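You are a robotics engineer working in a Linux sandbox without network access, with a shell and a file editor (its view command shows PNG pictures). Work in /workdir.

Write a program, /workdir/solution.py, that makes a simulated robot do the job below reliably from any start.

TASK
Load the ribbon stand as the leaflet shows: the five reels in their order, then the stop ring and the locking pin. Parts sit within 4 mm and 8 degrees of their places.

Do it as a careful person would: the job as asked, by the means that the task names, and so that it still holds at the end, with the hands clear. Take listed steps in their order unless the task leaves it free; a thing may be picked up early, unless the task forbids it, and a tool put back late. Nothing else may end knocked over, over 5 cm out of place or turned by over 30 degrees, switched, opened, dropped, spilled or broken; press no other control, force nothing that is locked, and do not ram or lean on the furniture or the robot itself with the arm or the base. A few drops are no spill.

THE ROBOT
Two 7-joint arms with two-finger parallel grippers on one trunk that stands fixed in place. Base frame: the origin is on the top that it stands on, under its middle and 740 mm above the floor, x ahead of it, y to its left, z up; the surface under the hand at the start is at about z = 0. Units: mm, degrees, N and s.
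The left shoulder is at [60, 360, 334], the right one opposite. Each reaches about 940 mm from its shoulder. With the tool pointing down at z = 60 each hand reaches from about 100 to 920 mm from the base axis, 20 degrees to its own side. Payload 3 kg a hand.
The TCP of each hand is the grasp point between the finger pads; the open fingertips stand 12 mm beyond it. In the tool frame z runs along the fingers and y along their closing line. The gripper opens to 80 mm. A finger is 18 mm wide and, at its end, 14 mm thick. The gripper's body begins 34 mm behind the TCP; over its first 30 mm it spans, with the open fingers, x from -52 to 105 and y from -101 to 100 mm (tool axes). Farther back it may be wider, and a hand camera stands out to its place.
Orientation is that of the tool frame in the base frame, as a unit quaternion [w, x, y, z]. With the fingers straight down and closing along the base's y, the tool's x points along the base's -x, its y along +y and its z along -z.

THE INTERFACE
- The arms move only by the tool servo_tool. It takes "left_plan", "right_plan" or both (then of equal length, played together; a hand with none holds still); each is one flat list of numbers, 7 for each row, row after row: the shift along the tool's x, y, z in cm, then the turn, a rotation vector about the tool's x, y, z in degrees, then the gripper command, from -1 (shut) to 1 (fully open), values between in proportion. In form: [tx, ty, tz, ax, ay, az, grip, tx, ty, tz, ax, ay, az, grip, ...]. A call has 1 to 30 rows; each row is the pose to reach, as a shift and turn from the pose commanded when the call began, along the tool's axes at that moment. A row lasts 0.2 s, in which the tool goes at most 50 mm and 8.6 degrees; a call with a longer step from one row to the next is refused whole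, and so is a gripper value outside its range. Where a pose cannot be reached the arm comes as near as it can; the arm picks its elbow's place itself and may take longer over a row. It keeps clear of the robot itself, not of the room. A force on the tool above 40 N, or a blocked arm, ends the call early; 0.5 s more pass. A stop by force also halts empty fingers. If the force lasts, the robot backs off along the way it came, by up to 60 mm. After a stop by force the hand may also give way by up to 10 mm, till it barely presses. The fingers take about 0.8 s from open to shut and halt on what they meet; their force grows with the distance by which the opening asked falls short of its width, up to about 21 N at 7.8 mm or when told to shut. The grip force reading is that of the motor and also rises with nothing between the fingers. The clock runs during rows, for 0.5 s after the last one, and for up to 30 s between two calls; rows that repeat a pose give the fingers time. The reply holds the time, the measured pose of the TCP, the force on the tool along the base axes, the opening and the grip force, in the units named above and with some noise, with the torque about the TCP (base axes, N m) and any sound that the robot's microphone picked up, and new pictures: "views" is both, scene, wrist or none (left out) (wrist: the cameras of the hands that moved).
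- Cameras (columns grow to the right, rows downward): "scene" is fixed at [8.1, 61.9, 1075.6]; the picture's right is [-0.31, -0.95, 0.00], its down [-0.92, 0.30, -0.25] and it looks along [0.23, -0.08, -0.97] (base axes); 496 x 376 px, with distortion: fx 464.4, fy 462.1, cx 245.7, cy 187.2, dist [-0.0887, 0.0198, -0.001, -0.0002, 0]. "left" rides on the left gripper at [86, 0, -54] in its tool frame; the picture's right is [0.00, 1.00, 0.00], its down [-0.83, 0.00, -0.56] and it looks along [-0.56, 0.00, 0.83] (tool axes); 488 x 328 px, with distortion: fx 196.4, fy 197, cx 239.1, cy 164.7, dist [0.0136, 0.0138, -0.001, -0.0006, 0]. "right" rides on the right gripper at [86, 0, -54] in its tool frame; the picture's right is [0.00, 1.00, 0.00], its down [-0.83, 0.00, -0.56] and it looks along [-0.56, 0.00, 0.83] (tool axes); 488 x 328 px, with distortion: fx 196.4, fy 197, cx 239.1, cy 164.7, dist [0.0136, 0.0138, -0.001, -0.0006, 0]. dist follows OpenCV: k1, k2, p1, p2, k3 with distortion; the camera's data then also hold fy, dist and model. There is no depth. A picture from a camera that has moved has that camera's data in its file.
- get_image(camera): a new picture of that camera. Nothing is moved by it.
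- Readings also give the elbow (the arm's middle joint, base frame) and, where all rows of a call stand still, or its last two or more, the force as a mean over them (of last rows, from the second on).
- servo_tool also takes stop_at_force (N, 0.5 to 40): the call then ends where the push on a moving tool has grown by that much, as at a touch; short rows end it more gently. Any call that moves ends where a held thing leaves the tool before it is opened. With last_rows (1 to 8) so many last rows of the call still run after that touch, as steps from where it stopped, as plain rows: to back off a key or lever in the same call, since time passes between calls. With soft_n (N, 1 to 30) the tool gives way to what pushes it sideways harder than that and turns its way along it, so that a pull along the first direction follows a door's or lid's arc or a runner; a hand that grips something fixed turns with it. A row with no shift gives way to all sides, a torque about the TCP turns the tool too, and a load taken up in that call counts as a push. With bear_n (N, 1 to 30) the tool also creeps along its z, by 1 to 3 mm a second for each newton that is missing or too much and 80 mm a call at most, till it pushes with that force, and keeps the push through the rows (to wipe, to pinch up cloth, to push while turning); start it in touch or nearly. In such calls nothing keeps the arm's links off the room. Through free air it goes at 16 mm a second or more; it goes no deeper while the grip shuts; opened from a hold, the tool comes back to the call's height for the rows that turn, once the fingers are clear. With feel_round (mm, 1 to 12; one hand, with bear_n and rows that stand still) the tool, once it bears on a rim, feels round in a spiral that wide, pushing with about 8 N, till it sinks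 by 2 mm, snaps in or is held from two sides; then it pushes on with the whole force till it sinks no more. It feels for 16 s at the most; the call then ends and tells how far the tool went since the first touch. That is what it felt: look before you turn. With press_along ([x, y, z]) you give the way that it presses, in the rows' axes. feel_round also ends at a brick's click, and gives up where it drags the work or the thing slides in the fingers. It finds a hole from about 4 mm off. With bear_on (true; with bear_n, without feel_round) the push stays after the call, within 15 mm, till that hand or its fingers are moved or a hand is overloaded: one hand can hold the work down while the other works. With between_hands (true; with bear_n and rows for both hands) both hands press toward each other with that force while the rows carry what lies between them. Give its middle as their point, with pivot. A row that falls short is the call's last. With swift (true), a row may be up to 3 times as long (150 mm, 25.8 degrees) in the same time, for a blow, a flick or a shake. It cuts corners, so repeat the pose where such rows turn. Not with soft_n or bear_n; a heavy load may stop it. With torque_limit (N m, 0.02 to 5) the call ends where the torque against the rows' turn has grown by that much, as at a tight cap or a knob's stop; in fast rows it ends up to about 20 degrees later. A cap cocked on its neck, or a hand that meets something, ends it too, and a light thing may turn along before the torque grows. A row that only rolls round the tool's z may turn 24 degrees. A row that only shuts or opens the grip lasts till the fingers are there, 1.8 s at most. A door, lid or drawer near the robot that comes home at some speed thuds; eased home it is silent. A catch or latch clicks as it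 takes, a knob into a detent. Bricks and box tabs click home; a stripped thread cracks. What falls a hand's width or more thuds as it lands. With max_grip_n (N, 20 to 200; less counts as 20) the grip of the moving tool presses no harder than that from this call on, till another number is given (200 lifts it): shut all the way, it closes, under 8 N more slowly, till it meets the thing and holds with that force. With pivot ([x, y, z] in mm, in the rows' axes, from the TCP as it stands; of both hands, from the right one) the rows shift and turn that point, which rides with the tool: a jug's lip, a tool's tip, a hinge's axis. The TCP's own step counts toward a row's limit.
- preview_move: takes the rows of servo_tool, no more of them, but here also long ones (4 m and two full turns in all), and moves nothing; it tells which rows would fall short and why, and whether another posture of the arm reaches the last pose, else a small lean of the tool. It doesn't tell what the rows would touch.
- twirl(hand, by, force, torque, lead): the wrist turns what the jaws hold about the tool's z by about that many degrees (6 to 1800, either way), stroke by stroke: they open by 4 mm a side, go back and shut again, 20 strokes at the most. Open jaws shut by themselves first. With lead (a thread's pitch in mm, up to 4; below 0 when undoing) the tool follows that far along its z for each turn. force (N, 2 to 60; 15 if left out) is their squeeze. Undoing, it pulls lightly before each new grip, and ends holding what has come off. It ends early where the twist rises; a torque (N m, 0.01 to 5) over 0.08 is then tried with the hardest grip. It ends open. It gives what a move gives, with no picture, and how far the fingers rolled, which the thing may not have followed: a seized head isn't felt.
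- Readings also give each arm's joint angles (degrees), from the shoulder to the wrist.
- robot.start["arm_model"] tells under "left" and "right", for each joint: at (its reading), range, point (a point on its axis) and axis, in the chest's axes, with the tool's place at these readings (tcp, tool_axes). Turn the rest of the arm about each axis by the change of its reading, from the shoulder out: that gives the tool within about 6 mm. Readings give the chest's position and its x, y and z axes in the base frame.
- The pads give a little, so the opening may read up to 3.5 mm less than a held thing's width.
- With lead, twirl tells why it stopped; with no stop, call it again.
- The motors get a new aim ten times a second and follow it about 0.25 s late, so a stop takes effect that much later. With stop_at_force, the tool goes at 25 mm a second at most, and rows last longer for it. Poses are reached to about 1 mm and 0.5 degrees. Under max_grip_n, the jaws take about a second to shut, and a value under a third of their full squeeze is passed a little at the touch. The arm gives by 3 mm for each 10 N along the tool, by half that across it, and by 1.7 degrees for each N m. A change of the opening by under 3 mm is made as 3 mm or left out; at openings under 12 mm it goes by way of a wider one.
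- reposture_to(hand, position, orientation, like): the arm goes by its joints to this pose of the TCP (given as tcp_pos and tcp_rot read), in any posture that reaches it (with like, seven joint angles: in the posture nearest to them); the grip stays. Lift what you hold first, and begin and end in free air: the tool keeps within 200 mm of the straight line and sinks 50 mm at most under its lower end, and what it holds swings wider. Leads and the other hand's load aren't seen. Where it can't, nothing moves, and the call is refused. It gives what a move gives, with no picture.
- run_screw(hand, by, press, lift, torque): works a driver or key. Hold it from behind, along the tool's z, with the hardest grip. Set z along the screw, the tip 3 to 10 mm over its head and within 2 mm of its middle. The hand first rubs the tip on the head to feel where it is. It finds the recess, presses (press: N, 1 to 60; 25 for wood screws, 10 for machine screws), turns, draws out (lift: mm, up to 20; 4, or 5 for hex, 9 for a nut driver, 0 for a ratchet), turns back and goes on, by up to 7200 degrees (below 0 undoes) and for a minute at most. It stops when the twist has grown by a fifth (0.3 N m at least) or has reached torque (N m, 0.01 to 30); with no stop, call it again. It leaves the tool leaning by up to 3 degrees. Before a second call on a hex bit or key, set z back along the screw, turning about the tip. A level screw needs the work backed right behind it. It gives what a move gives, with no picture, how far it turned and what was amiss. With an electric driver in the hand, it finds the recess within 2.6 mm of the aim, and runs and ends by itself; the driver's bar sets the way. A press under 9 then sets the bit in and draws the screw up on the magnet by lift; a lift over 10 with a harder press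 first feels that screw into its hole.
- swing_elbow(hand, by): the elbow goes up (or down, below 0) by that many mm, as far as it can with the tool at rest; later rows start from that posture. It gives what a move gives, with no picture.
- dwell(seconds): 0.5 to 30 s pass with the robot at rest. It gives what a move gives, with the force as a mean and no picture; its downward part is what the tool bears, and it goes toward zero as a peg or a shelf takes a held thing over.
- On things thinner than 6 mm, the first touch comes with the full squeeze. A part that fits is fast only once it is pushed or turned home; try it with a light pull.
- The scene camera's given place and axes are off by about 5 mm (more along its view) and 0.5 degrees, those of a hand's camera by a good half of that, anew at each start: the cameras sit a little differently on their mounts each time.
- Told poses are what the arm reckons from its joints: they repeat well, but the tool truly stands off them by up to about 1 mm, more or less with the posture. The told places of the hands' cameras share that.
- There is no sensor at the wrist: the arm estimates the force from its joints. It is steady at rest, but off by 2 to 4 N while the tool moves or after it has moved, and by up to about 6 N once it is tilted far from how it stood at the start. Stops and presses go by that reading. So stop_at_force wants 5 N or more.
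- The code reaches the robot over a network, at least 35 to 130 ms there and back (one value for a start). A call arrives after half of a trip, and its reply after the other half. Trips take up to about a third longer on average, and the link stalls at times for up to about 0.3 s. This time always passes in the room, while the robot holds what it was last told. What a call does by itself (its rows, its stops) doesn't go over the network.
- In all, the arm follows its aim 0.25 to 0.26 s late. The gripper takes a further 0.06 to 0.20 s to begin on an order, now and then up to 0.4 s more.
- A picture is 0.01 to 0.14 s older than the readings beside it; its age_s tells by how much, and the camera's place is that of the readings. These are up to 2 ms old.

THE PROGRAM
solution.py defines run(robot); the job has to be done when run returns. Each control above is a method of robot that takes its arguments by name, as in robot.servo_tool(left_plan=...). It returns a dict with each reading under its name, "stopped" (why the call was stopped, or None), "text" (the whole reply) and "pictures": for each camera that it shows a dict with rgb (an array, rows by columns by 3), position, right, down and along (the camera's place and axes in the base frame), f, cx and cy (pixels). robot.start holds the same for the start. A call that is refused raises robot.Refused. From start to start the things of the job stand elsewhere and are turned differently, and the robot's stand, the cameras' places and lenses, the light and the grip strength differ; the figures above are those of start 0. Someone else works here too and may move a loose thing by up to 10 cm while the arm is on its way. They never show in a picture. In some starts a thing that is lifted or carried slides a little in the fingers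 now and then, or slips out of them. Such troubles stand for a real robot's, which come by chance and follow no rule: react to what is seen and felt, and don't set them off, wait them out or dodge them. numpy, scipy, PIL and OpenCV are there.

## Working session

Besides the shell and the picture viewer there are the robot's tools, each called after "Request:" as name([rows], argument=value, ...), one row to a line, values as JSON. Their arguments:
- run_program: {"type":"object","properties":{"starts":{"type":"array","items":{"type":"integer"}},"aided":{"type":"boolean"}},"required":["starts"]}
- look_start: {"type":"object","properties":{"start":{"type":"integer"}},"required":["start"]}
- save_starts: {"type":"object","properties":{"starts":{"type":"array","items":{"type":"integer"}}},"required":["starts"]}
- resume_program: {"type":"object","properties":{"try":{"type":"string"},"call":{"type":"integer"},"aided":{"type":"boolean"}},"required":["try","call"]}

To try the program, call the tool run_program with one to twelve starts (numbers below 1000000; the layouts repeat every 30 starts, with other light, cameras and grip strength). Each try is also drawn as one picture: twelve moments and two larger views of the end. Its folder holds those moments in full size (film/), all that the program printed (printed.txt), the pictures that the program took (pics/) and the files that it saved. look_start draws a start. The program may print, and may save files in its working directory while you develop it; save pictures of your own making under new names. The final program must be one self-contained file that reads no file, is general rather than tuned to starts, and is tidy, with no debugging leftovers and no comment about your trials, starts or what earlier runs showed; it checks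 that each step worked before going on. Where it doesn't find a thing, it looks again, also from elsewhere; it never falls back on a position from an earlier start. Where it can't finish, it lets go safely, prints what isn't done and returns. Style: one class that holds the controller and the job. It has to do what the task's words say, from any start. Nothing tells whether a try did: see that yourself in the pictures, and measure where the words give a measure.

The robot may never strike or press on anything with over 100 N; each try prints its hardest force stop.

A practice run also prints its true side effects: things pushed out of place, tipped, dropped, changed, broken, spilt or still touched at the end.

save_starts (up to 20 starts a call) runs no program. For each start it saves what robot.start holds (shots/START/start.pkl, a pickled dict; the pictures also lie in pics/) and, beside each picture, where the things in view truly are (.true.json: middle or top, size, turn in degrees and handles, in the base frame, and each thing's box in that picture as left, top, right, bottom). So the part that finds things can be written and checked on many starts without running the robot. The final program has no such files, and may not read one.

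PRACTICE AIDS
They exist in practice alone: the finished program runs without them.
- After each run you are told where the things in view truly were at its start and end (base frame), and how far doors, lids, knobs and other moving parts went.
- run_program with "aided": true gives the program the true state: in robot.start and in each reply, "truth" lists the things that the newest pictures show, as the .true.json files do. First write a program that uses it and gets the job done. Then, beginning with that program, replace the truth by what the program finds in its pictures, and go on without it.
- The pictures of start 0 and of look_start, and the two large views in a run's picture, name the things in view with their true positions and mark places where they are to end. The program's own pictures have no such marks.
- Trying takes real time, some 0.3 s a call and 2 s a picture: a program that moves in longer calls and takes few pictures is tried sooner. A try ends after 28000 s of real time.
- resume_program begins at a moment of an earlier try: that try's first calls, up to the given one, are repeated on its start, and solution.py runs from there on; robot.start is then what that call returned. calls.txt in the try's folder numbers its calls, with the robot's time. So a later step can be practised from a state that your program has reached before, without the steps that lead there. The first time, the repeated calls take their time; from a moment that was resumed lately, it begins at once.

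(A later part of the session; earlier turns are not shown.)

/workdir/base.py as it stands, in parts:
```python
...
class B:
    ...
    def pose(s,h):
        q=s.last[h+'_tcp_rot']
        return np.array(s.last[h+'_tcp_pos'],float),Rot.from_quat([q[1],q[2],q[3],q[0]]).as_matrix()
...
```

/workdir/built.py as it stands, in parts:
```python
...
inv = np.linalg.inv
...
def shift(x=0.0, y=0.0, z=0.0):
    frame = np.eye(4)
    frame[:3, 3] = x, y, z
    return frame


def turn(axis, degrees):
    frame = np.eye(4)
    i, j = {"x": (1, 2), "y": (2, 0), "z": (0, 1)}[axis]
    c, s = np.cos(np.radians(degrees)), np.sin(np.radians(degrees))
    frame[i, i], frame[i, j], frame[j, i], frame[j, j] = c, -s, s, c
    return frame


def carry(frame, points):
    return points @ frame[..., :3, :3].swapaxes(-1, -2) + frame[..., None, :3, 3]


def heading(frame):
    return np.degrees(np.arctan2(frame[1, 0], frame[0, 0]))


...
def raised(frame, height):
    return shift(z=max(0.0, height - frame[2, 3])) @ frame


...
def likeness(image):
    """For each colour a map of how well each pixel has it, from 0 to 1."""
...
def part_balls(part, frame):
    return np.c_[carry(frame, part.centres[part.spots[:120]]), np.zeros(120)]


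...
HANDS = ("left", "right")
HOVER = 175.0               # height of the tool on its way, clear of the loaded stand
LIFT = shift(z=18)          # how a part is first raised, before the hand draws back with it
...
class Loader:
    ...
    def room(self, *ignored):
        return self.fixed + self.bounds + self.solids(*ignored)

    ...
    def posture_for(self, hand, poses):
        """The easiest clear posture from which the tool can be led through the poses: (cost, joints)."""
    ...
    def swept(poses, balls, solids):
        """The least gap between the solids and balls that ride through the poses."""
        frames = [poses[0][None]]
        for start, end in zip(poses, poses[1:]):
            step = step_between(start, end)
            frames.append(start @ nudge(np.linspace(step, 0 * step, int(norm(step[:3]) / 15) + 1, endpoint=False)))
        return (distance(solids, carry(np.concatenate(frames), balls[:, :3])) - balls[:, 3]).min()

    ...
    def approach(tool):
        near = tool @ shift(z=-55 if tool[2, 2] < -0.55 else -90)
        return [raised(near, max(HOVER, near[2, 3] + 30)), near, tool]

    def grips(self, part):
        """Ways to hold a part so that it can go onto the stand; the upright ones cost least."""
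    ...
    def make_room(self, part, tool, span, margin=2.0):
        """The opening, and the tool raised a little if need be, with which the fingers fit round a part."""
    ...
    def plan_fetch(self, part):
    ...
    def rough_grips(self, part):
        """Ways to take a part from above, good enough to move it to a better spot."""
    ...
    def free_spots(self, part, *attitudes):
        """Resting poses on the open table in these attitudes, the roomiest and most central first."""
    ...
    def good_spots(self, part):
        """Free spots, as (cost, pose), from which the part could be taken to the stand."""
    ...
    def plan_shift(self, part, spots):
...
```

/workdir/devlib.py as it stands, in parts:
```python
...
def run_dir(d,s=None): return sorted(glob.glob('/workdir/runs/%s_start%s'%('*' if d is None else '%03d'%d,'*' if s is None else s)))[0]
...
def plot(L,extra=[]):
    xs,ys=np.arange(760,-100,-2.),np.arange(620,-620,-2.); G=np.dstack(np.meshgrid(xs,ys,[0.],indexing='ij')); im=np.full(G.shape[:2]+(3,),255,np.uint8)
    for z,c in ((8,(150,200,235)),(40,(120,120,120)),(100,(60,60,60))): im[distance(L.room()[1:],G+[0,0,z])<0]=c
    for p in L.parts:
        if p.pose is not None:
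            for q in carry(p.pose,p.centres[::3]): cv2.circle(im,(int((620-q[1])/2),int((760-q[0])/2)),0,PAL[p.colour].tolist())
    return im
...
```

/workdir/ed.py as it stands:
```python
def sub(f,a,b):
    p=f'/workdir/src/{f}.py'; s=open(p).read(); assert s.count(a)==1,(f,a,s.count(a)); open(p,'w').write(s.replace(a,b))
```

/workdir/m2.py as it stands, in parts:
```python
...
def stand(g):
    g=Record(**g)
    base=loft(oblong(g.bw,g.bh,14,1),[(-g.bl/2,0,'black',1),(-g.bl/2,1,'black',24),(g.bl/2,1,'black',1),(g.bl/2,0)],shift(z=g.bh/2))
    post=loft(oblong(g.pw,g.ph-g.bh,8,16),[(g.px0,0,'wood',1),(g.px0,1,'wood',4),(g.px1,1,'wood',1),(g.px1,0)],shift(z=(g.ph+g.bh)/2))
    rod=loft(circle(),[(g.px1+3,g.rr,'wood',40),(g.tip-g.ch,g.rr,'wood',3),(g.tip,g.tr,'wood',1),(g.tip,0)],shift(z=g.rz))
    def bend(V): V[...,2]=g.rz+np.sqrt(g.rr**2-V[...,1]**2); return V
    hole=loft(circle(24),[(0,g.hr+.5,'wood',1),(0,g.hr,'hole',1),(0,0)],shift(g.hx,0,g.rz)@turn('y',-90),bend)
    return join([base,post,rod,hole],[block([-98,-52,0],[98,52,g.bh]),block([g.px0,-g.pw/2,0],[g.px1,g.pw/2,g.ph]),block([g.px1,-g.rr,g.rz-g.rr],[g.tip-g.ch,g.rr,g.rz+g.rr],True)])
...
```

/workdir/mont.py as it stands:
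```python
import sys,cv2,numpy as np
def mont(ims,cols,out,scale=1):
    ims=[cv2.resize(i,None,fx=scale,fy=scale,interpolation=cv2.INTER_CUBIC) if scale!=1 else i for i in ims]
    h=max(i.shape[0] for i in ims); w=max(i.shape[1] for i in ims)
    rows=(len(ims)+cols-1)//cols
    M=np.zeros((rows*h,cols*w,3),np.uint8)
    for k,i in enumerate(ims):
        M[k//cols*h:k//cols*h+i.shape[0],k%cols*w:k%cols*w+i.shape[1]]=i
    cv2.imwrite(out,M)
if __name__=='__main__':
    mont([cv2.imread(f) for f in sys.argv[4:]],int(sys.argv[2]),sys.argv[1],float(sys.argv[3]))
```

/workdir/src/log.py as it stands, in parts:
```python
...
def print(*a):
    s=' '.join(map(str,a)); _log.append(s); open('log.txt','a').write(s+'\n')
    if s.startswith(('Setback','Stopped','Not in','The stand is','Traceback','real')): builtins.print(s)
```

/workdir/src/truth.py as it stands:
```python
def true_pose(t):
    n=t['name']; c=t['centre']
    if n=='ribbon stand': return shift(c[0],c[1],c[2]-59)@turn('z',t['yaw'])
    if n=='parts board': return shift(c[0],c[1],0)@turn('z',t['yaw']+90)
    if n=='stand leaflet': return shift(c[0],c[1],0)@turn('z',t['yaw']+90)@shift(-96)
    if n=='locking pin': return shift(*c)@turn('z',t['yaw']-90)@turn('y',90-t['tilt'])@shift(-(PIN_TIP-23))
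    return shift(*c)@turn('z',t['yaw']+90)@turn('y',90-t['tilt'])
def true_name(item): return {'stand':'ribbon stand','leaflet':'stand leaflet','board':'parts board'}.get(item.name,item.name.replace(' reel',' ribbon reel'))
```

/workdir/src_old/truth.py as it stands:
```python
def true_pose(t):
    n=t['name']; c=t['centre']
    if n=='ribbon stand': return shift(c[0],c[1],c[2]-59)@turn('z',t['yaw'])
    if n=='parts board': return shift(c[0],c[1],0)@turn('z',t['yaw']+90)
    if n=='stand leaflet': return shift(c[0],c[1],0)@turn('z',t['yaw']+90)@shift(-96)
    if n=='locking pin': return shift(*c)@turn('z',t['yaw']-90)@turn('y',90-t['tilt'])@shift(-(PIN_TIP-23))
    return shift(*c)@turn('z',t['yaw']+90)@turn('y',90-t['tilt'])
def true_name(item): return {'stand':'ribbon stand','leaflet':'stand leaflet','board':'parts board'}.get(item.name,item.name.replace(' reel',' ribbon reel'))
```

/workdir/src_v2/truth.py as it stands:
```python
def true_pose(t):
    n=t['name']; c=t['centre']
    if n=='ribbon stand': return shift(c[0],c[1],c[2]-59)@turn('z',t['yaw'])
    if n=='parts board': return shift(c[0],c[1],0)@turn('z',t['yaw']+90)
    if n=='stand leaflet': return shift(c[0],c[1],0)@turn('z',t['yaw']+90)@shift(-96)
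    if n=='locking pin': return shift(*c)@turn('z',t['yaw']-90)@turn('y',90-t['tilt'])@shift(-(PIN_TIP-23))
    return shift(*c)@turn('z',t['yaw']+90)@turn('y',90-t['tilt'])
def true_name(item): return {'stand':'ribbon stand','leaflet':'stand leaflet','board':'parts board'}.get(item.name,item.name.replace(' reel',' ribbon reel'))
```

Request:
run_program(starts=[60,61,62,63,64,65,66,67,68,69,70,71], aided=true)

```text
start 60: the program ran to its end; ended at 601 s after 317 calls; force stops 0; side effects: none; picture: runs/025_start60/film.png
truly, at the start (base frame, mm): ribbon stand middle [373.0, -65.0, 59.0], turned 35.0 degrees; red ribbon reel middle [445.0, -362.0, 39.0], turned -180.0 degrees; gold ribbon reel middle [335.0, 110.0, 39.0], turned 180.0 degrees; green ribbon reel middle [359.0, -273.0, 39.0], turned -180.0 degrees; pink ribbon reel middle [425.0, 200.0, 39.0], turned 180.0 degrees; blue ribbon reel middle [275.0, -364.0, 39.0], turned -180.0 degrees; stop ring middle [250.0, 110.0, 30.0], turned -180.0 degrees; locking pin middle [447.0, 275.0, 10.0], turned -90.0 degrees; stand leaflet middle [615.0, -80.0, 133.0], turned -90.0 degrees; parts board middle [340.0, 160.0, 8.0], turned -90.0 degrees
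truly, at the end (base frame, mm): ribbon stand middle [373.0, -65.0, 59.0], turned 35.0 degrees; red ribbon reel middle [323.0, -101.0, 95.0], turned -55.0 degrees; gold ribbon reel middle [341.0, -88.0, 95.0], turned -55.0 degrees; green ribbon reel middle [360.0, -74.0, 95.0], turned 125.0 degrees; pink ribbon reel middle [379.0, -61.0, 95.0], turned 126.0 degrees; blue ribbon reel middle [398.0, -48.0, 95.0], turned 128.0 degrees; stop ring middle [413.0, -37.0, 95.0], turned -55.0 degrees; locking pin middle [425.0, -28.0, 114.0], turned 66.0 degrees
Setback: the stand is not seen where it was.
Setback: the locking pin was not found.
Setback: the locking pin has moved.
Setback: the stand is not seen where it was.
The stand is loaded.
real 874 cpu 199 calls 317 pics 70

start 61: the program ran to its end; ended at 578 s after 300 calls; force stops 0; side effects: none; picture: runs/025_start61/film.png
truly, at the start (base frame, mm): ribbon stand middle [280.0, -90.0, 59.0], turned -41.0 degrees; red ribbon reel middle [438.0, -375.0, 39.0], turned -176.0 degrees; gold ribbon reel middle [315.0, 107.0, 39.0], turned -170.0 degrees; green ribbon reel middle [347.0, -292.0, 39.0], turned -176.0 degrees; pink ribbon reel middle [388.0, 211.0, 39.0], turned -170.0 degrees; blue ribbon reel middle [268.0, -387.0, 39.0], turned -176.0 degrees; stop ring middle [231.0, 93.0, 30.0], turned -170.0 degrees; locking pin middle [474.0, 230.0, 10.0], turned 4.0 degrees; stand leaflet middle [615.0, -80.0, 133.0], turned -90.0 degrees; parts board middle [311.0, 157.0, 8.0], turned -80.0 degrees
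truly, at the end (base frame, mm): ribbon stand middle [280.0, -90.0, 59.0], turned -42.0 degrees; red ribbon reel middle [233.0, -49.0, 95.0], turned -132.0 degrees; gold ribbon reel middle [250.0, -65.0, 95.0], turned 48.0 degrees; green ribbon reel middle [268.0, -80.0, 95.0], turned 48.0 degrees; pink ribbon reel middle [285.0, -95.0, 95.0], turned 48.0 degrees; blue ribbon reel middle [302.0, -110.0, 95.0], turned 48.0 degrees; stop ring middle [316.0, -123.0, 95.0], turned 48.0 degrees; locking pin middle [327.0, -133.0, 114.0], turned -12.0 degrees
Setback: the red reel slipped out of the fingers.
Setback: no grip can bring the red reel to the stand.
Setback: the red reel has slid in the fingers.
Setback: the locking pin has moved.
The stand is loaded.
real 619 cpu 114 calls 300 pics 67

start 62: the program ran to its end; ended at 697 s after 215 calls; force stops 0; side effects: none; picture: runs/025_start62/film.png
truly, at the start (base frame, mm): ribbon stand middle [332.0, -67.0, 59.0], turned 28.0 degrees; red ribbon reel middle [435.0, -343.0, 39.0], turned -177.0 degrees; gold ribbon reel middle [302.0, 112.0, 39.0], turned 174.0 degrees; green ribbon reel middle [345.0, -258.0, 39.0], turned -177.0 degrees; pink ribbon reel middle [402.0, 191.0, 39.0], turned 174.0 degrees; blue ribbon reel middle [265.0, -352.0, 39.0], turned -177.0 degrees; stop ring middle [218.0, 121.0, 30.0], turned 174.0 degrees; locking pin middle [258.0, 207.0, 28.0], turned -96.0 degrees; stand leaflet middle [609.0, -78.0, 133.0], turned -89.0 degrees; parts board middle [348.0, -303.0, 8.0], turned -87.0 degrees; parts board middle [313.0, 161.0, 8.0], turned -96.0 degrees
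truly, at the end (base frame, mm): ribbon stand middle [332.0, -67.0, 59.0], turned 28.0 degrees; red ribbon reel middle [277.0, -96.0, 95.0], turned -62.0 degrees; gold ribbon reel middle [342.0, 17.0, 19.0], turned 64.0 degrees; green ribbon reel middle [345.0, -258.0, 39.0], turned -177.0 degrees; pink ribbon reel middle [402.0, 191.0, 39.0], turned 174.0 degrees; blue ribbon reel middle [265.0, -352.0, 39.0], turned -177.0 degrees; stop ring middle [218.0, 121.0, 30.0], turned 174.0 degrees; locking pin middle [258.0, 207.0, 28.0], turned -96.0 degrees
Setback: the red reel slipped out of the fingers.
Setback: the red reel is not seen well in the fingers.
Setback: the red reel has slid in the fingers.
Setback: the red reel has slid in the fingers.
Setback: the gold reel slipped out of the fingers.
Setback: no grip can bring the gold reel to the stand.
Setback: no grip can bring the gold reel to the stand.
Setback: no grip can bring the gold reel to the stand.
Setback: no grip can bring the gold reel to the stand.
Setback: no grip can bring the gold reel to the stand.
Setback: no grip can bring the gold reel to the stand.
Setback: no grip can bring the gold reel to the stand.
Setback: no grip can bring the gold reel to the stand.
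Setback: no grip can bring the gold reel to the stand.
Setback: no grip can bring the gold reel to the stand.
Setback: no grip can bring the gold reel to the stand.
Setback: no grip can bring the gold reel to the stand.
Not in place: gold reel, green reel, pink reel, blue reel, stop ring, locking pin.
real 1337 cpu 586 calls 215 pics 72

start 63: the program ran to its end; ended at 613 s after 317 calls; force stops 0; side effects: none; picture: runs/025_start63/film.png
truly, at the start (base frame, mm): ribbon stand middle [323.0, -116.0, 59.0], turned -155.0 degrees; red ribbon reel middle [388.0, -410.0, 39.0], turned 180.0 degrees; gold ribbon reel middle [275.0, 55.0, 39.0], turned 177.0 degrees; green ribbon reel middle [303.0, -320.0, 39.0], turned 180.0 degrees; pink ribbon reel middle [369.0, 140.0, 39.0], turned 177.0 degrees; blue ribbon reel middle [218.0, -410.0, 39.0], turned 180.0 degrees; stop ring middle [190.0, 60.0, 30.0], turned 177.0 degrees; locking pin middle [285.0, 278.0, 10.0], turned -61.0 degrees; stand leaflet middle [559.0, -96.0, 133.0], turned -91.0 degrees; parts board middle [303.0, -365.0, 8.0], turned -90.0 degrees
truly, at the end (base frame, mm): ribbon stand middle [322.0, -115.0, 59.0], turned -155.0 degrees; red ribbon reel middle [379.0, -90.0, 95.0], turned -65.0 degrees; gold ribbon reel middle [358.0, -99.0, 95.0], turned -65.0 degrees; green ribbon reel middle [337.0, -109.0, 95.0], turned 115.0 degrees; pink ribbon reel middle [316.0, -118.0, 95.0], turned -65.0 degrees; blue ribbon reel middle [295.0, -128.0, 95.0], turned -65.0 degrees; stop ring middle [278.0, -136.0, 95.0], turned -66.0 degrees; locking pin middle [264.0, -142.0, 114.0], turned -119.0 degrees
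The stand is loaded.
real 790 cpu 153 calls 317 pics 60

start 64: the program ran to its end; ended at 480 s after 272 calls; force stops 0; side effects: none; picture: runs/025_start64/film.png
truly, at the start (base frame, mm): ribbon stand middle [280.0, -95.0, 59.0], turned 156.0 degrees; red ribbon reel middle [427.0, -373.0, 39.0], turned 177.0 degrees; gold ribbon reel middle [323.0, 97.0, 39.0], turned -175.0 degrees; green ribbon reel middle [346.0, -279.0, 39.0], turned 177.0 degrees; pink ribbon reel middle [405.0, 194.0, 39.0], turned -175.0 degrees; blue ribbon reel middle [257.0, -365.0, 39.0], turned 177.0 degrees; stop ring middle [239.0, 90.0, 30.0], turned -175.0 degrees; locking pin middle [466.0, 238.0, 10.0], turned 171.0 degrees; stand leaflet middle [615.0, -80.0, 133.0], turned -90.0 degrees; parts board middle [324.0, 147.0, 8.0], turned -85.0 degrees
truly, at the end (base frame, mm): ribbon stand middle [280.0, -94.0, 59.0], turned 156.0 degrees; red ribbon reel middle [337.0, -120.0, 95.0], turned -115.0 degrees; gold ribbon reel middle [316.0, -110.0, 95.0], turned -115.0 degrees; green ribbon reel middle [295.0, -101.0, 95.0], turned -115.0 degrees; pink ribbon reel middle [274.0, -91.0, 95.0], turned -115.0 degrees; blue ribbon reel middle [253.0, -82.0, 95.0], turned -115.0 degrees; stop ring middle [235.0, -74.0, 95.0], turned -115.0 degrees; locking pin middle [222.0, -67.0, 114.0], turned -146.0 degrees
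The stand is loaded.
real 565 cpu 82 calls 272 pics 56

start 65: the program ran to its end; ended at 460 s after 269 calls; force stops 0; side effects: none; picture: runs/025_start65/film.png
truly, at the start (base frame, mm): ribbon stand middle [323.0, -86.0, 59.0], turned 158.0 degrees; red ribbon reel middle [428.0, -372.0, 39.0], turned -173.0 degrees; gold ribbon reel middle [324.0, 113.0, 39.0], turned -165.0 degrees; green ribbon reel middle [332.0, -294.0, 39.0], turned -173.0 degrees; pink ribbon reel middle [388.0, 223.0, 39.0], turned -165.0 degrees; blue ribbon reel middle [259.0, -394.0, 39.0], turned -173.0 degrees; stop ring middle [242.0, 91.0, 30.0], turned -165.0 degrees; locking pin middle [425.0, -33.0, 10.0], turned -160.0 degrees; stand leaflet middle [615.0, -80.0, 133.0], turned -90.0 degrees; parts board middle [338.0, -338.0, 8.0], turned -83.0 degrees; parts board middle [316.0, 162.0, 8.0], turned -75.0 degrees
truly, at the end (base frame, mm): ribbon stand middle [323.0, -86.0, 59.0], turned 158.0 degrees; red ribbon reel middle [381.0, -109.0, 95.0], turned 69.0 degrees; gold ribbon reel middle [360.0, -101.0, 95.0], turned -112.0 degrees; green ribbon reel middle [338.0, -92.0, 95.0], turned 69.0 degrees; pink ribbon reel middle [317.0, -84.0, 95.0], turned -112.0 degrees; blue ribbon reel middle [295.0, -75.0, 95.0], turned -112.0 degrees; stop ring middle [278.0, -68.0, 95.0], turned -112.0 degrees; locking pin middle [263.0, -63.0, 114.0], turned -149.0 degrees
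The stand is loaded.
real 452 cpu 44 calls 269 pics 53

start 66: the program ran to its end; ended at 562 s after 292 calls; force stops 0; side effects: none; picture: runs/025_start66/film.png
truly, at the start (base frame, mm): ribbon stand middle [313.0, -93.0, 59.0], turned 167.0 degrees; red ribbon reel middle [434.0, -380.0, 39.0], turned -176.0 degrees; gold ribbon reel middle [297.0, 120.0, 39.0], turned -180.0 degrees; green ribbon reel middle [343.0, -296.0, 39.0], turned -176.0 degrees; pink ribbon reel middle [387.0, 210.0, 39.0], turned -180.0 degrees; blue ribbon reel middle [265.0, -392.0, 39.0], turned -176.0 degrees; stop ring middle [212.0, 119.0, 30.0], turned -180.0 degrees; locking pin middle [370.0, 38.0, 10.0], turned -94.0 degrees; stand leaflet middle [615.0, -94.0, 133.0], turned -90.0 degrees; parts board middle [302.0, 170.0, 8.0], turned -90.0 degrees
truly, at the end (base frame, mm): ribbon stand middle [313.0, -93.0, 59.0], turned 167.0 degrees; red ribbon reel middle [373.0, -107.0, 95.0], turned 78.0 degrees; gold ribbon reel middle [351.0, -102.0, 95.0], turned -103.0 degrees; green ribbon reel middle [329.0, -97.0, 95.0], turned -103.0 degrees; pink ribbon reel middle [306.0, -92.0, 95.0], turned -103.0 degrees; blue ribbon reel middle [284.0, -87.0, 95.0], turned -103.0 degrees; stop ring middle [265.0, -83.0, 95.0], turned -103.0 degrees; locking pin middle [251.0, -77.0, 114.0], turned -133.0 degrees
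The stand is loaded.
real 655 cpu 114 calls 292 pics 59

start 67: the program ran to its end; ended at 691 s after 331 calls; force stops 0; side effects: none; picture: runs/025_start67/film.png
truly, at the start (base frame, mm): ribbon stand middle [367.0, -135.0, 59.0], turned -98.0 degrees; red ribbon reel middle [389.0, -439.0, 39.0], turned 178.0 degrees; gold ribbon reel middle [285.0, 60.0, 39.0], turned 180.0 degrees; green ribbon reel middle [308.0, -346.0, 39.0], turned 178.0 degrees; pink ribbon reel middle [375.0, 150.0, 39.0], turned 180.0 degrees; blue ribbon reel middle [219.0, -432.0, 39.0], turned 178.0 degrees; stop ring middle [200.0, 60.0, 30.0], turned -180.0 degrees; stand leaflet middle [565.0, -130.0, 133.0], turned -90.0 degrees
truly, at the end (base frame, mm): ribbon stand middle [367.0, -135.0, 59.0], turned -98.0 degrees; red ribbon reel middle [375.0, -74.0, 95.0], turned 172.0 degrees; gold ribbon reel middle [372.0, -97.0, 95.0], turned -8.0 degrees; green ribbon reel middle [369.0, -120.0, 95.0], turned -8.0 degrees; pink ribbon reel middle [366.0, -142.0, 96.0], turned 172.0 degrees; blue ribbon reel middle [363.0, -165.0, 95.0], turned -8.0 degrees; stop ring middle [360.0, -184.0, 95.0], turned 172.0 degrees; locking pin middle [356.0, -198.0, 114.0], turned -9.0 degrees
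Setback: the locking pin has moved.
Setback: the locking pin has moved.
The stand is loaded.
real 981 cpu 272 calls 331 pics 64

start 68: the program ran to its end; ended at 647 s after 326 calls; force stops 0; side effects: none; picture: runs/025_start68/film.png
truly, at the start (base frame, mm): ribbon stand middle [302.0, -107.0, 59.0], turned 158.0 degrees; red ribbon reel middle [434.0, -370.0, 39.0], turned -174.0 degrees; gold ribbon reel middle [330.0, 125.0, 39.0], turned -173.0 degrees; green ribbon reel middle [339.0, -290.0, 39.0], turned -174.0 degrees; pink ribbon reel middle [408.0, 225.0, 39.0], turned -173.0 degrees; blue ribbon reel middle [265.0, -389.0, 39.0], turned -174.0 degrees; stop ring middle [246.0, 114.0, 30.0], turned -173.0 degrees; locking pin middle [317.0, -27.0, 10.0], turned 89.0 degrees; stand leaflet middle [609.0, -74.0, 133.0], turned -91.0 degrees; parts board middle [329.0, 175.0, 8.0], turned -83.0 degrees; parts board middle [344.0, -335.0, 8.0], turned -84.0 degrees
truly, at the end (base frame, mm): ribbon stand middle [302.0, -106.0, 59.0], turned 158.0 degrees; red ribbon reel middle [359.0, -130.0, 95.0], turned 68.0 degrees; gold ribbon reel middle [338.0, -121.0, 95.0], turned -113.0 degrees; green ribbon reel middle [316.0, -112.0, 95.0], turned -112.0 degrees; pink ribbon reel middle [295.0, -103.0, 95.0], turned -112.0 degrees; blue ribbon reel middle [274.0, -95.0, 95.0], turned -112.0 degrees; stop ring middle [256.0, -87.0, 95.0], turned -112.0 degrees; locking pin middle [242.0, -81.0, 114.0], turned -167.0 degrees
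Setback: the hand met something on its way.
Setback: the hand fell short of its goal.
Setback: the locking pin has moved.
The stand is loaded.
real 815 cpu 150 calls 326 pics 61

start 69: the program ran to its end; ended at 459 s after 267 calls; force stops 0; side effects: none; picture: runs/025_start69/film.png
truly, at the start (base frame, mm): ribbon stand middle [274.0, -94.0, 59.0], turned -3.0 degrees; red ribbon reel middle [430.0, -426.0, 39.0], turned 174.0 degrees; gold ribbon reel middle [315.0, 42.0, 39.0], turned -177.0 degrees; green ribbon reel middle [354.0, -328.0, 39.0], turned 174.0 degrees; pink ribbon reel middle [401.0, 136.0, 39.0], turned -177.0 degrees; blue ribbon reel middle [261.0, -410.0, 39.0], turned 174.0 degrees; stop ring middle [230.0, 38.0, 30.0], turned -177.0 degrees; locking pin middle [349.0, 260.0, 10.0], turned -146.0 degrees; stand leaflet middle [615.0, -130.0, 133.0], turned -90.0 degrees; parts board middle [318.0, 92.0, 8.0], turned -87.0 degrees; parts board middle [350.0, -373.0, 8.0], turned -95.0 degrees
truly, at the end (base frame, mm): ribbon stand middle [274.0, -94.0, 59.0], turned -3.0 degrees; red ribbon reel middle [213.0, -91.0, 95.0], turned 87.0 degrees; gold ribbon reel middle [235.0, -92.0, 95.0], turned 87.0 degrees; green ribbon reel middle [258.0, -93.0, 95.0], turned 87.0 degrees; pink ribbon reel middle [281.0, -95.0, 95.0], turned 87.0 degrees; blue ribbon reel middle [304.0, -96.0, 95.0], turned -93.0 degrees; stop ring middle [323.0, -97.0, 95.0], turned 86.0 degrees; locking pin middle [338.0, -100.0, 114.0], turned 179.0 degrees
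The stand is loaded.
real 451 cpu 44 calls 267 pics 53

start 70: the program ran to its end; ended at 456 s after 281 calls; force stops 0; side effects: none; picture: runs/025_start70/film.png
truly, at the start (base frame, mm): ribbon stand middle [231.0, -93.0, 59.0], turned 146.0 degrees; red ribbon reel middle [439.0, -374.0, 39.0], turned -177.0 degrees; gold ribbon reel middle [312.0, 105.0, 39.0], turned -177.0 degrees; green ribbon reel middle [349.0, -289.0, 39.0], turned -177.0 degrees; pink ribbon reel middle [398.0, 199.0, 39.0], turned -177.0 degrees; blue ribbon reel middle [269.0, -383.0, 39.0], turned -177.0 degrees; stop ring middle [227.0, 101.0, 30.0], turned -177.0 degrees; locking pin middle [310.0, 370.0, 10.0], turned 86.0 degrees; stand leaflet middle [615.0, -80.0, 133.0], turned -90.0 degrees; parts board middle [315.0, 155.0, 8.0], turned -87.0 degrees; parts board middle [352.0, -334.0, 8.0], turned -87.0 degrees
truly, at the end (base frame, mm): ribbon stand middle [231.0, -93.0, 59.0], turned 146.0 degrees; red ribbon reel middle [283.0, -127.0, 95.0], turned 56.0 degrees; gold ribbon reel middle [263.0, -115.0, 95.0], turned -124.0 degrees; green ribbon reel middle [244.0, -102.0, 95.0], turned -124.0 degrees; pink ribbon reel middle [225.0, -89.0, 95.0], turned -124.0 degrees; blue ribbon reel middle [206.0, -76.0, 95.0], turned -124.0 degrees; stop ring middle [190.0, -66.0, 95.0], turned -124.0 degrees; locking pin middle [177.0, -58.0, 114.0], turned -3.0 degrees
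Setback: the stand is not seen where it was.
The stand is loaded.
real 469 cpu 50 calls 281 pics 57

start 71: the program ran to its end; ended at 441 s after 266 calls; force stops 0; side effects: none; picture: runs/025_start71/film.png
truly, at the start (base frame, mm): ribbon stand middle [284.0, -74.0, 59.0], turned 15.0 degrees; red ribbon reel middle [430.0, -357.0, 39.0], turned 180.0 degrees; gold ribbon reel middle [317.0, 117.0, 39.0], turned 175.0 degrees; green ribbon reel middle [345.0, -267.0, 39.0], turned 180.0 degrees; pink ribbon reel middle [414.0, 200.0, 39.0], turned 175.0 degrees; blue ribbon reel middle [260.0, -357.0, 39.0], turned 180.0 degrees; stop ring middle [232.0, 124.0, 30.0], turned 175.0 degrees; locking pin middle [269.0, 211.0, 28.0], turned -95.0 degrees; stand leaflet middle [603.0, -83.0, 133.0], turned -90.0 degrees; parts board middle [326.0, 167.0, 8.0], turned -95.0 degrees
truly, at the end (base frame, mm): ribbon stand middle [285.0, -75.0, 59.0], turned 14.0 degrees; red ribbon reel middle [225.0, -90.0, 95.0], turned -76.0 degrees; gold ribbon reel middle [247.0, -84.0, 95.0], turned -76.0 degrees; green ribbon reel middle [269.0, -78.0, 95.0], turned 104.0 degrees; pink ribbon reel middle [291.0, -73.0, 95.0], turned -76.0 degrees; blue ribbon reel middle [314.0, -67.0, 95.0], turned 104.0 degrees; stop ring middle [332.0, -63.0, 95.0], turned -76.0 degrees; locking pin middle [346.0, -57.0, 114.0], turned -53.0 degrees
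The stand is loaded.
real 430 cpu 39 calls 266 pics 53
```

```bash
cd /workdir; grep "Setback\|^\[\|stopped\|REJ\|loose\* gold" runs/025_start62/log.txt | cut -c1-190 | head -60; ls runs/025_start62/film | tail -4
```

```text
[4] t7 survey
   [13] loose* gold reel n4 share 0.82 ratio 0.42 area 1855 [0.82, 0.82, 0.82, 0.82, 773.0, 786.0, 774.0, 784.0] ERR[-0.7 -1.2  0.6] tilt 90.0/90
[13] t17 pick red reel left cost 0.4 key [0 0] open 72 tool z [  0.  -0. -10.]
  [25] stopped: stopped in row 3 (left hand): the held thing left the tool; the commanded pose is now the measured one
Setback: the red reel slipped out of the fingers.
[27] t48 survey
   [38] loose* gold reel n4 share 0.74 ratio 0.38 area 1437 [0.74, 0.74, 0.69, 0.69, 544.0, 538.0, 562.0, 576.0] ERR[-0.8 -0.6 -2. ] tilt 89.9/90
[38] t65 pick red reel right cost 7.7 key [ 45 180] open 72 tool z [-7.   0.8 -7.1]
[50] t94 hang red reel right cost 1.2
   [53] held red reel n1 share 0.33 ratio 0.32 area 11988 [0.33, 0.34, 3877.0, 3537.0] REJECTED
Setback: the red reel is not seen well in the fingers.
[53] t100 hang red reel right cost 1.1
Setback: the red reel has slid in the fingers.
[55] t101 hang red reel right cost 2.4
Setback: the red reel has slid in the fingers.
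[57] t102 hang red reel right cost 2.0
[64] t115 release
[68] t119 push_home red reel
[79] t144 push_home red reel
[85] t154 pick gold reel right cost 0.3 key [0 0] open 72 tool z [  0.   0. -10.]
[97] t172 hang gold reel right cost 0.2
  [98] stopped: stopped (right hand): the held thing left the tool; the commanded pose is now the measured one
Setback: the gold reel slipped out of the fingers.
[98] t174 survey
   [111] loose* gold reel n4 share 0.69 ratio 0.30 area 1678 [0.52, 0.52, 0.69, 0.55, 263.0, 270.0, 498.0, 344.0] ERR[ 0.4 -3.3 -0.4] tilt 20.2/161
Setback: no grip can bring the gold reel to the stand.
[111] t192 survey
   [120] loose* gold reel n4 share 0.84 ratio 0.34 area 2042 [0.7, 0.68, 0.84, 0.85, 460.0, 471.0, 689.0, 693.0] ERR[-1.2 -1.7 -0.8] tilt 19.6/161
Setback: no grip can bring the gold reel to the stand.
[120] t233 survey
   [129] loose* gold reel n4 share 0.82 ratio 0.31 area 1679 [0.4, 0.71, 0.48, 0.82, -17.0, 434.0, 147.0, 518.0] ERR[-1.1 -1.2 -1.5] tilt 17.9/161
Setback: no grip can bring the gold reel to the stand.
[129] t276 survey
   [139] loose* gold reel n4 share 0.75 ratio 0.33 area 1667 [0.65, 0.65, 0.75, 0.75, 336.0, 323.0, 553.0, 555.0] ERR[ 1.2 -2.9  0.1] tilt 22.2/161
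Setback: no grip can bring the gold reel to the stand.
[139] t320 survey
   [148] loose* gold reel n4 share 0.90 ratio 0.35 area 2035 [0.44, 0.71, 0.5, 0.9, -23.0, 496.0, 157.0, 715.0] ERR[-0.5 -1.4 -0.7] tilt 20.0/161
Setback: no grip can bring the gold reel to the stand.
[148] t361 survey
   [157] loose* gold reel n4 share 0.80 ratio 0.31 area 1652 [0.52, 0.71, 0.48, 0.8, 32.0, 423.0, 129.0, 508.0] ERR[-1.3 -1.3 -2. ] tilt 16.5/161
Setback: no grip can bring the gold reel to the stand.
[157] t405 survey
   [168] loose* gold reel n4 share 0.71 ratio 0.34 area 1656 [0.63, 0.61, 0.55, 0.71, 337.0, 350.0, 244.0, 559.0] ERR[ 0.  -3.4 -0.3] tilt 21.1/161
Setback: no grip can bring the gold reel to the stand.
[168] t451 survey
   [177] loose* gold reel n4 share 0.91 ratio 0.34 area 2065 [0.69, 0.69, 0.91, 0.9, 456.0, 476.0, 712.0, 733.0] ERR[-0.8 -1.6 -0.9] tilt 19.5/161
Setback: no grip can bring the gold reel to the stand.
[177] t493 survey
   [186] loose* gold reel n4 share 0.87 ratio 0.32 area 1687 [0.69, 0.44, 0.87, 0.53, 420.0, 26.0, 542.0, 174.0] ERR[-0.8 -0.9 -1.4] tilt 18.2/161
Setback: no grip can bring the gold reel to the stand.
[186] t536 survey
   [196] loose* gold reel n4 share 0.67 ratio 0.31 area 1662 [0.6, 0.6, 0.57, 0.67, 314.0, 368.0, 415.0, 518.0] ERR[ 0.4 -3.  -0.5] tilt 20.6/161
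Setback: no grip can bring the gold reel to the stand.
[196] t580 survey
   [205] loose* gold reel n4 share 0.79 ratio 0.26 area 2037 [0.4, 0.67, 0.48, 0.79, -6.0, 445.0, 209.0, 534.0] ERR[-1.  -2.   1.2] tilt 154.7/161
Setback: no grip can bring the gold reel to the stand.
[205] t620 survey
   [214] loose* gold reel n4 share 0.70 ratio 0.27 area 1532 [0.48, 0.7, 0.48, 0.67, -30.0, 414.0, 142.0, 410.0] ERR[-2.7  1.  -8.9] tilt 0.0/161
Setback: no grip can bring the gold reel to the stand.
[214] t664 clear_away
08_309s.png
09_437s.png
10_612s.png
11_697s.png
```

View /workdir/runs/025_start62/film.png

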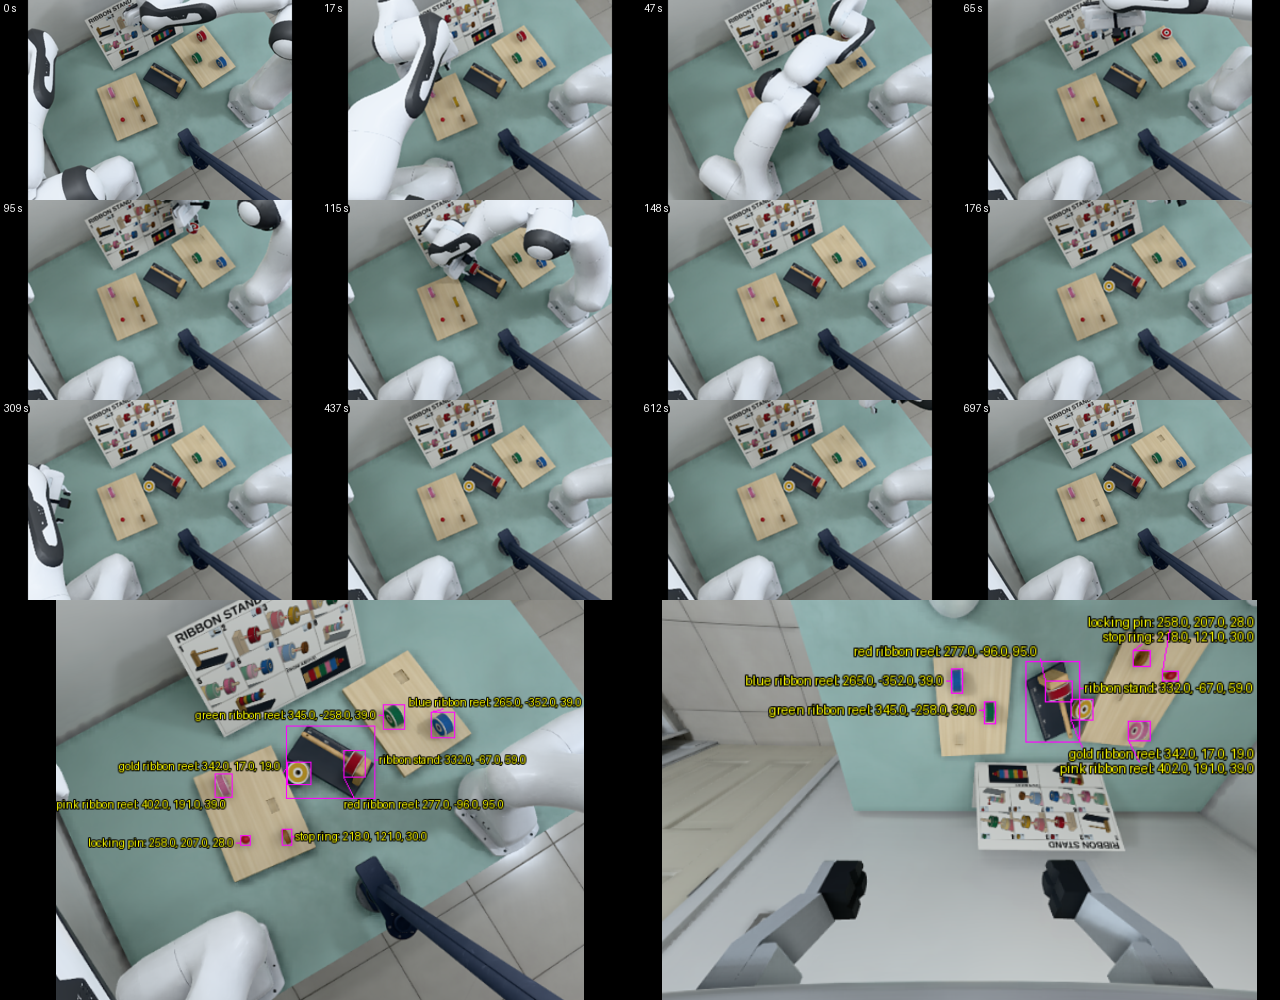

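```bash
cd /workdir && export OMP_NUM_THREADS=1 OPENBLAS_NUM_THREADS=1 && cat >> devlib.py <<'E'
def restored(d,s,call):
    path=run_dir(d,s); st,C=pickle.load(open(path+'/calls.pkl','rb')); S=pickle.load(open(path+'/states.pkl','rb'))
    L=Loader(Record(start=st)); vars(L).update(S[call]); L.C=C
    for v in L.overview: v.image=v.image.astype(np.float32); v.maps=likeness(v.image)
    return L
E
cat > r6.py <<'E'
from devlib import *
np.set_printoptions(suppress=True,linewidth=190,precision=1)
L=restored(25,62,120); p=L.parts[1]; print(p.pose, L.stand.pose[:3,3],heading(L.stand.pose)); print(inv(L.stand.pose)@p.pose)
G=L.rough_grips(p); print(len(G),len(L.grips(p)))
from collections import Counter
c=Counter()
for g in G+L.grips(p):
    o,t=L.make_room(p,g.tool,g.span)
    if t is None: c['room']+=1; continue
    held=inv(t)@g.frame
    if L.swept([LIFT @ pose for pose in L.approach(t)], part_balls(p, held), L.room(p)) < -1: c['sweep']+=1; continue
    ps=[L.posture_for(h,L.approach(t)+[raised(t,HOVER)])[0] for h in HANDS]
    c['ok' if min(ps)<np.inf else 'posture']+=1; print(g.key,'%.1f'%g.cost,o,t[:3,3],ps)
print(c)
cv2.imwrite('v/r6.png',plot(L))
E
python3 r6.py | tail -40
```

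```text
(np.int64(160), 20) 2.8 73.24392484445576 [340.3  21.3  25.7] [np.float64(3.233955825152866), np.float64(3.1190242200021663)]
(np.int64(160), 20) 2.8 73.24392484445576 [341.2   9.3  28.7] [np.float64(2.6217956170405943), np.float64(3.9454473261287095)]
(np.int64(170), 20) 2.8 72.53365185911963 [339.3  21.1  22.7] [np.float64(3.956473888619365), np.float64(4.544443304333464)]
(np.int64(170), 20) 2.8 72.53365185911963 [342.3   9.5  25.7] [np.float64(2.8979346031912177), np.float64(5.67137549065624)]
(np.int64(180), 20) 2.8 65.58063622223727 [338.3  20.7  23.2] [inf, inf]
(np.int64(180), 20) 2.8 71.58063622223727 [343.2   9.8  22.7] [np.float64(4.585238238305915), inf]
(np.int64(190), 20) 2.8 72.54093948399384 [344.2  10.3  24.7] [inf, np.float64(4.463107467451895)]
(np.int64(310), -20) 2.8 74.38797088210845 [343.4  20.7  28.7] [np.float64(2.103296830150846), np.float64(1.6521081067436185)]
(np.int64(320), -20) 2.8 74.26888040565598 [342.4  21.   28.7] [np.float64(2.362143311730243), np.float64(2.0891138671235545)]
(np.int64(0), -35) 3.1 71.58063622223722 [342.   12.5  18.7] [np.float64(3.803420152900782), np.float64(2.5948703318883366)]
(np.int64(0), -35) 3.1 61.58063622223722 [339.5  18.   18.2] [np.float64(3.215874681101991), np.float64(2.3432890866687703)]
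(np.int64(10), -35) 3.1 72.54093948399384 [342.5  12.8  25.2] [np.float64(4.059714097301993), np.float64(2.4370755387632332)]
(np.int64(10), -35) 3.1 66.54093948399384 [339.1  17.8  25.2] [np.float64(5.197656370411242), np.float64(2.9384764071697327)]
(np.int64(300), -35) 3.1 74.5578301855893 [342.5  17.7  29.2] [np.float64(1.800346242286714), np.float64(1.6800491219595082)]
(np.int64(310), -35) 3.1 74.38797088210845 [339.5  12.6  29.2] [np.float64(2.4122100949725693), np.float64(2.385519930486705)]
(np.int64(310), -35) 3.1 74.38797088210845 [342.1  18.   29.2] [np.float64(2.315507068371777), np.float64(1.33109516833612)]
(np.int64(320), -35) 3.1 74.26888040565598 [340.   12.4  29.2] [np.float64(2.896132948080277), np.float64(2.5548095036170206)]
(np.int64(320), -35) 3.1 74.26888040565598 [341.6  18.2  29.2] [np.float64(1.6793807259744464), np.float64(2.2319838062742448)]
(np.int64(330), -35) 3.1 73.89268938824631 [340.5  12.3  29.2] [np.float64(3.1983056853890517), np.float64(1.9843856822590455)]
(np.int64(330), -35) 3.1 73.89268938824631 [341.1  18.3  29.2] [np.float64(3.2516640895922793), np.float64(1.8798399906612746)]
(np.int64(340), -35) 3.1 73.24392484445576 [341.   12.3  29.2] [np.float64(3.753171612313931), np.float64(1.8970317408195783)]
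(np.int64(340), -35) 3.1 73.24392484445576 [340.5  18.3  29.2] [np.float64(3.3933158690903995), np.float64(2.8435893299594897)]
(np.int64(350), -35) 3.1 72.53365185911963 [341.5  12.4  28.2] [np.float64(3.0266098339721674), np.float64(2.2581086553056835)]
(np.int64(350), -35) 3.1 72.53365185911963 [340.   18.2  24.2] [np.float64(3.9025062204000043), np.float64(2.1613437795225536)]
(np.int64(0), -35) 3.8 71.58063622223722 [343.2   9.8  24.2] [np.float64(3.5421993385903168), np.float64(2.968038281839445)]
(np.int64(0), -35) 3.8 71.58063622223722 [338.3  20.7  25.2] [np.float64(3.1921232925067824), np.float64(2.9376327502373365)]
(np.int64(10), -35) 3.8 72.54093948399384 [344.2  10.3  24.2] [np.float64(4.105328346720828), np.float64(2.416360116766259)]
(np.int64(20), -35) 3.8 67.23047505669788 [345.   11.   29.2] [np.float64(6.406711080936853), np.float64(1.9474115350373564)]
(np.int64(300), -35) 3.8 74.5578301855893 [344.3  20.1  29.2] [np.float64(1.712244784498369), np.float64(1.7738163990419649)]
(np.int64(310), -35) 3.8 74.38797088210845 [338.2   9.9  29.2] [np.float64(2.090411294927443), np.float64(2.6102938681389998)]
(np.int64(310), -35) 3.8 74.38797088210845 [343.4  20.7  29.2] [np.float64(1.991376056369124), np.float64(2.362373045779922)]
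(np.int64(320), -35) 3.8 74.26888040565598 [339.1   9.5  29.2] [np.float64(2.579212216923417), np.float64(1.8105516060834144)]
(np.int64(320), -35) 3.8 74.26888040565598 [342.4  21.   29.2] [np.float64(1.8061313371144208), np.float64(1.4927674982870651)]
(np.int64(330), -35) 3.8 73.89268938824631 [340.2   9.3  29.2] [np.float64(2.341970943848707), np.float64(1.5812178936513979)]
(np.int64(330), -35) 3.8 73.89268938824631 [341.4  21.2  29.2] [np.float64(3.0932696934303436), np.float64(1.5784557593358883)]
(np.int64(340), -35) 3.8 73.24392484445576 [341.2   9.3  29.2] [np.float64(3.3212335771758728), np.float64(2.0341090820701044)]
(np.int64(340), -35) 3.8 73.24392484445576 [340.3  21.3  28.7] [np.float64(3.773507238273467), np.float64(2.3360701545697387)]
(np.int64(350), -35) 3.8 72.53365185911963 [342.3   9.5  29.2] [np.float64(3.0646010081690145), np.float64(1.6846076191724055)]
(np.int64(350), -35) 3.8 72.53365185911963 [339.3  21.1  18.7] [np.float64(3.3677443986178), np.float64(1.9540375103136904)]
Counter({'room': 1592, 'ok': 78, 'posture': 4})
```

```bash
cd /workdir && export OMP_NUM_THREADS=1 OPENBLAS_NUM_THREADS=1 && python3 - <<'E'
from ed import sub
sub('e_job',"""        now, found = part.pose, []
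        for part.pose in self.free_spots(part, *[np.eye(4), turn("y", 90)][:1 if part is self.pin else 2]):
            cost = self.plan_fetch(part).cost
            if cost < np.inf:
                found.append((cost, part.pose))
                if len(found) == 8:
                    break
        part.pose = now
""","""        now, found = part.pose, []
        for attitude in [np.eye(4)] + [turn("y", 90)] * (part is not self.pin):
            rated = ((self.plan_fetch(part).cost, part.pose) for part.pose in self.free_spots(part, attitude))
            found += itertools.islice((spot for spot in rated if spot[0] < np.inf), 8)
        part.pose = now
""")
sub('e_job','''    def free_spots(self, part, *attitudes):
        """Resting poses on the open table in these attitudes,''','''    def free_spots(self, part, attitude):
        """Resting poses on the open table in this attitude,''')
sub('e_job',"""        rests = [shift(z=-carry(attitude, part.centres)[:, 2].min()) @ attitude for attitude in attitudes]
        return [shift(*spot[:2]) @ turn("z", yaw) @ rest for rest in rests for spot in spots[:8] for yaw in range(0, 360, 45)]
""","""        rest = shift(z=-carry(attitude, part.centres)[:, 2].min()) @ attitude
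        return [shift(*spot[:2]) @ turn("z", yaw) @ rest for spot in spots[:8] for yaw in range(0, 360, 45)]
""")
E
cat > r6.py <<'E'
from devlib import *
np.set_printoptions(suppress=True,linewidth=190,precision=1)
for call in (111,120,129):
    L=restored(25,62,call); p=L.parts[1]; t=time.process_time()
    spots=L.good_spots(p); print([(round(float(c),1),s[:3,3]) for c,s in spots],time.process_time()-t)
    d=L.plan_shift(p,spots); print(d.cost,d.cost<np.inf and (d.hand,d.grip.key,d.opening),time.process_time()-t)
E
python3 r6.py; cat mc1.py
```

```text
[(2.1, array([560. , 300. ,  27.7])), (2.3, array([560. , 300. ,  27.7])), (2.4, array([560. , 300. ,  27.7])), (2.4, array([560. , 300. ,  27.7])), (2.6, array([560. , 300. ,  27.7])), (2.6, array([560. , 300. ,  27.7])), (2.8, array([560. , 300. ,  27.7])), (3.0, array([560. , 300. ,  27.7])), (8.4, array([560. , 300. ,  10.1])), (8.6, array([560. , 300. ,  10.1])), (8.9, array([560. , 300. ,  10.1])), (8.9, array([560. , 300. ,  10.1])), (9.1, array([560. , 300. ,  10.1])), (9.3, array([560. , 300. ,  10.1])), (9.4, array([560. , 300. ,  10.1])), (9.8, array([560. , 300. ,  10.1]))] 20.479020559000002
8.663894465914431 ('left', (np.int64(170), 0), np.float64(72.50186512045468)) 52.806465769
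[(1.5, array([560. , 300. ,  27.7])), (1.7, array([560. , 300. ,  27.7])), (2.2, array([560. , 300. ,  27.7])), (2.3, array([560. , 300. ,  27.7])), (2.3, array([560. , 300. ,  27.7])), (2.4, array([560. , 300. ,  27.7])), (2.5, array([560. , 300. ,  27.7])), (2.9, array([560. , 300. ,  27.7])), (8.5, array([560. , 300. ,  10.1])), (8.7, array([560. , 300. ,  10.1])), (8.9, array([560. , 300. ,  10.1])), (9.0, array([560. , 300. ,  10.1])), (9.0, array([560. , 300. ,  10.1])), (9.1, array([560. , 300. ,  10.1])), (9.8, array([560. , 300. ,  10.1])), (9.9, array([560. , 300. ,  10.1]))] 19.44227869600001
9.68956799470329 ('left', (np.int64(160), 0), np.float64(73.24392484445576)) 52.022587936
[(2.7, array([560. , 300. ,  27.7])), (2.8, array([560. , 300. ,  27.7])), (3.6, array([560. , 300. ,  27.7])), (3.9, array([560. , 300. ,  27.7])), (3.9, array([560. , 300. ,  27.7])), (4.2, array([560. , 300. ,  27.7])), (4.3, array([560. , 300. ,  27.7])), (4.4, array([560. , 300. ,  27.7])), (8.9, array([560. , 300. ,  10.1])), (9.9, array([560. , 300. ,  10.1])), (10.0, array([560. , 300. ,  10.1])), (10.1, array([560. , 300. ,  10.1])), (10.1, array([560. , 300. ,  10.1])), (10.1, array([560. , 300. ,  10.1])), (10.4, array([560. , 300. ,  10.1])), (10.4, array([560. , 300. ,  10.1]))] 29.095502726999996
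10.617940802581838 ('right', (np.int64(130), 20), np.float64(74.35438270097421)) 62.29174112300001
from devlib import *
np.set_printoptions(suppress=True,linewidth=190,precision=0)
def scene(seed):
    rng=np.random.default_rng(seed); s=rng.integers(30,60); k=rng.integers(7); L=world(s,k); p=L.parts[k]
    a,b=p.pose[:2,3],(L.stand.pose@shift(ROD_TIP+20))[:2,3]
    while True:
        xy=a+(b-a)*min(1,rng.uniform(0,1.5))+rng.normal(0,40,2); flat=rng.random()<.5 and p is not L.pin
        P=shift(*xy)@turn('z',rng.uniform(0,360))@turn('y',90*flat); pts=carry(P,p.centres); low=pts[pts[:,2]<pts[:,2].min()+.5]
        f=L.floor(low); 
        if np.ptp(f)>0: continue
        P=shift(z=f[0]-pts[:,2].min())@P
        if distance(L.room(p),carry(P,p.centres)).min()>-.1: break
    p.pose=P; return s,L,p,flat
if __name__=='__main__':
  for seed in eval(sys.argv[1]):
    s,L,p,flat=scene(seed); t=time.process_time(); plan=L.plan_fetch(p); out='%d s%d %s %s %s in stand %s direct %.1f'%(seed,s,p.name,'flat' if flat else 'rim',p.pose[:3,3],(inv(L.stand.pose)@p.pose)[:2,3],plan.cost)
    if plan.cost>10:
        r=L.plan_pick(p,L.rough_grips(p),lambda *a:0); out+=' rough %.1f'%r.cost
        if r.cost>8: d=L.plan_drag(p) if p is L.pin else Record(cost=np.inf); out+=' drag %.1f'%d.cost+' NONE'*int(min(r.cost,d.cost,plan.cost)==np.inf)
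    print(out,'t%.0f'%(time.process_time()-t),flush=True)
```

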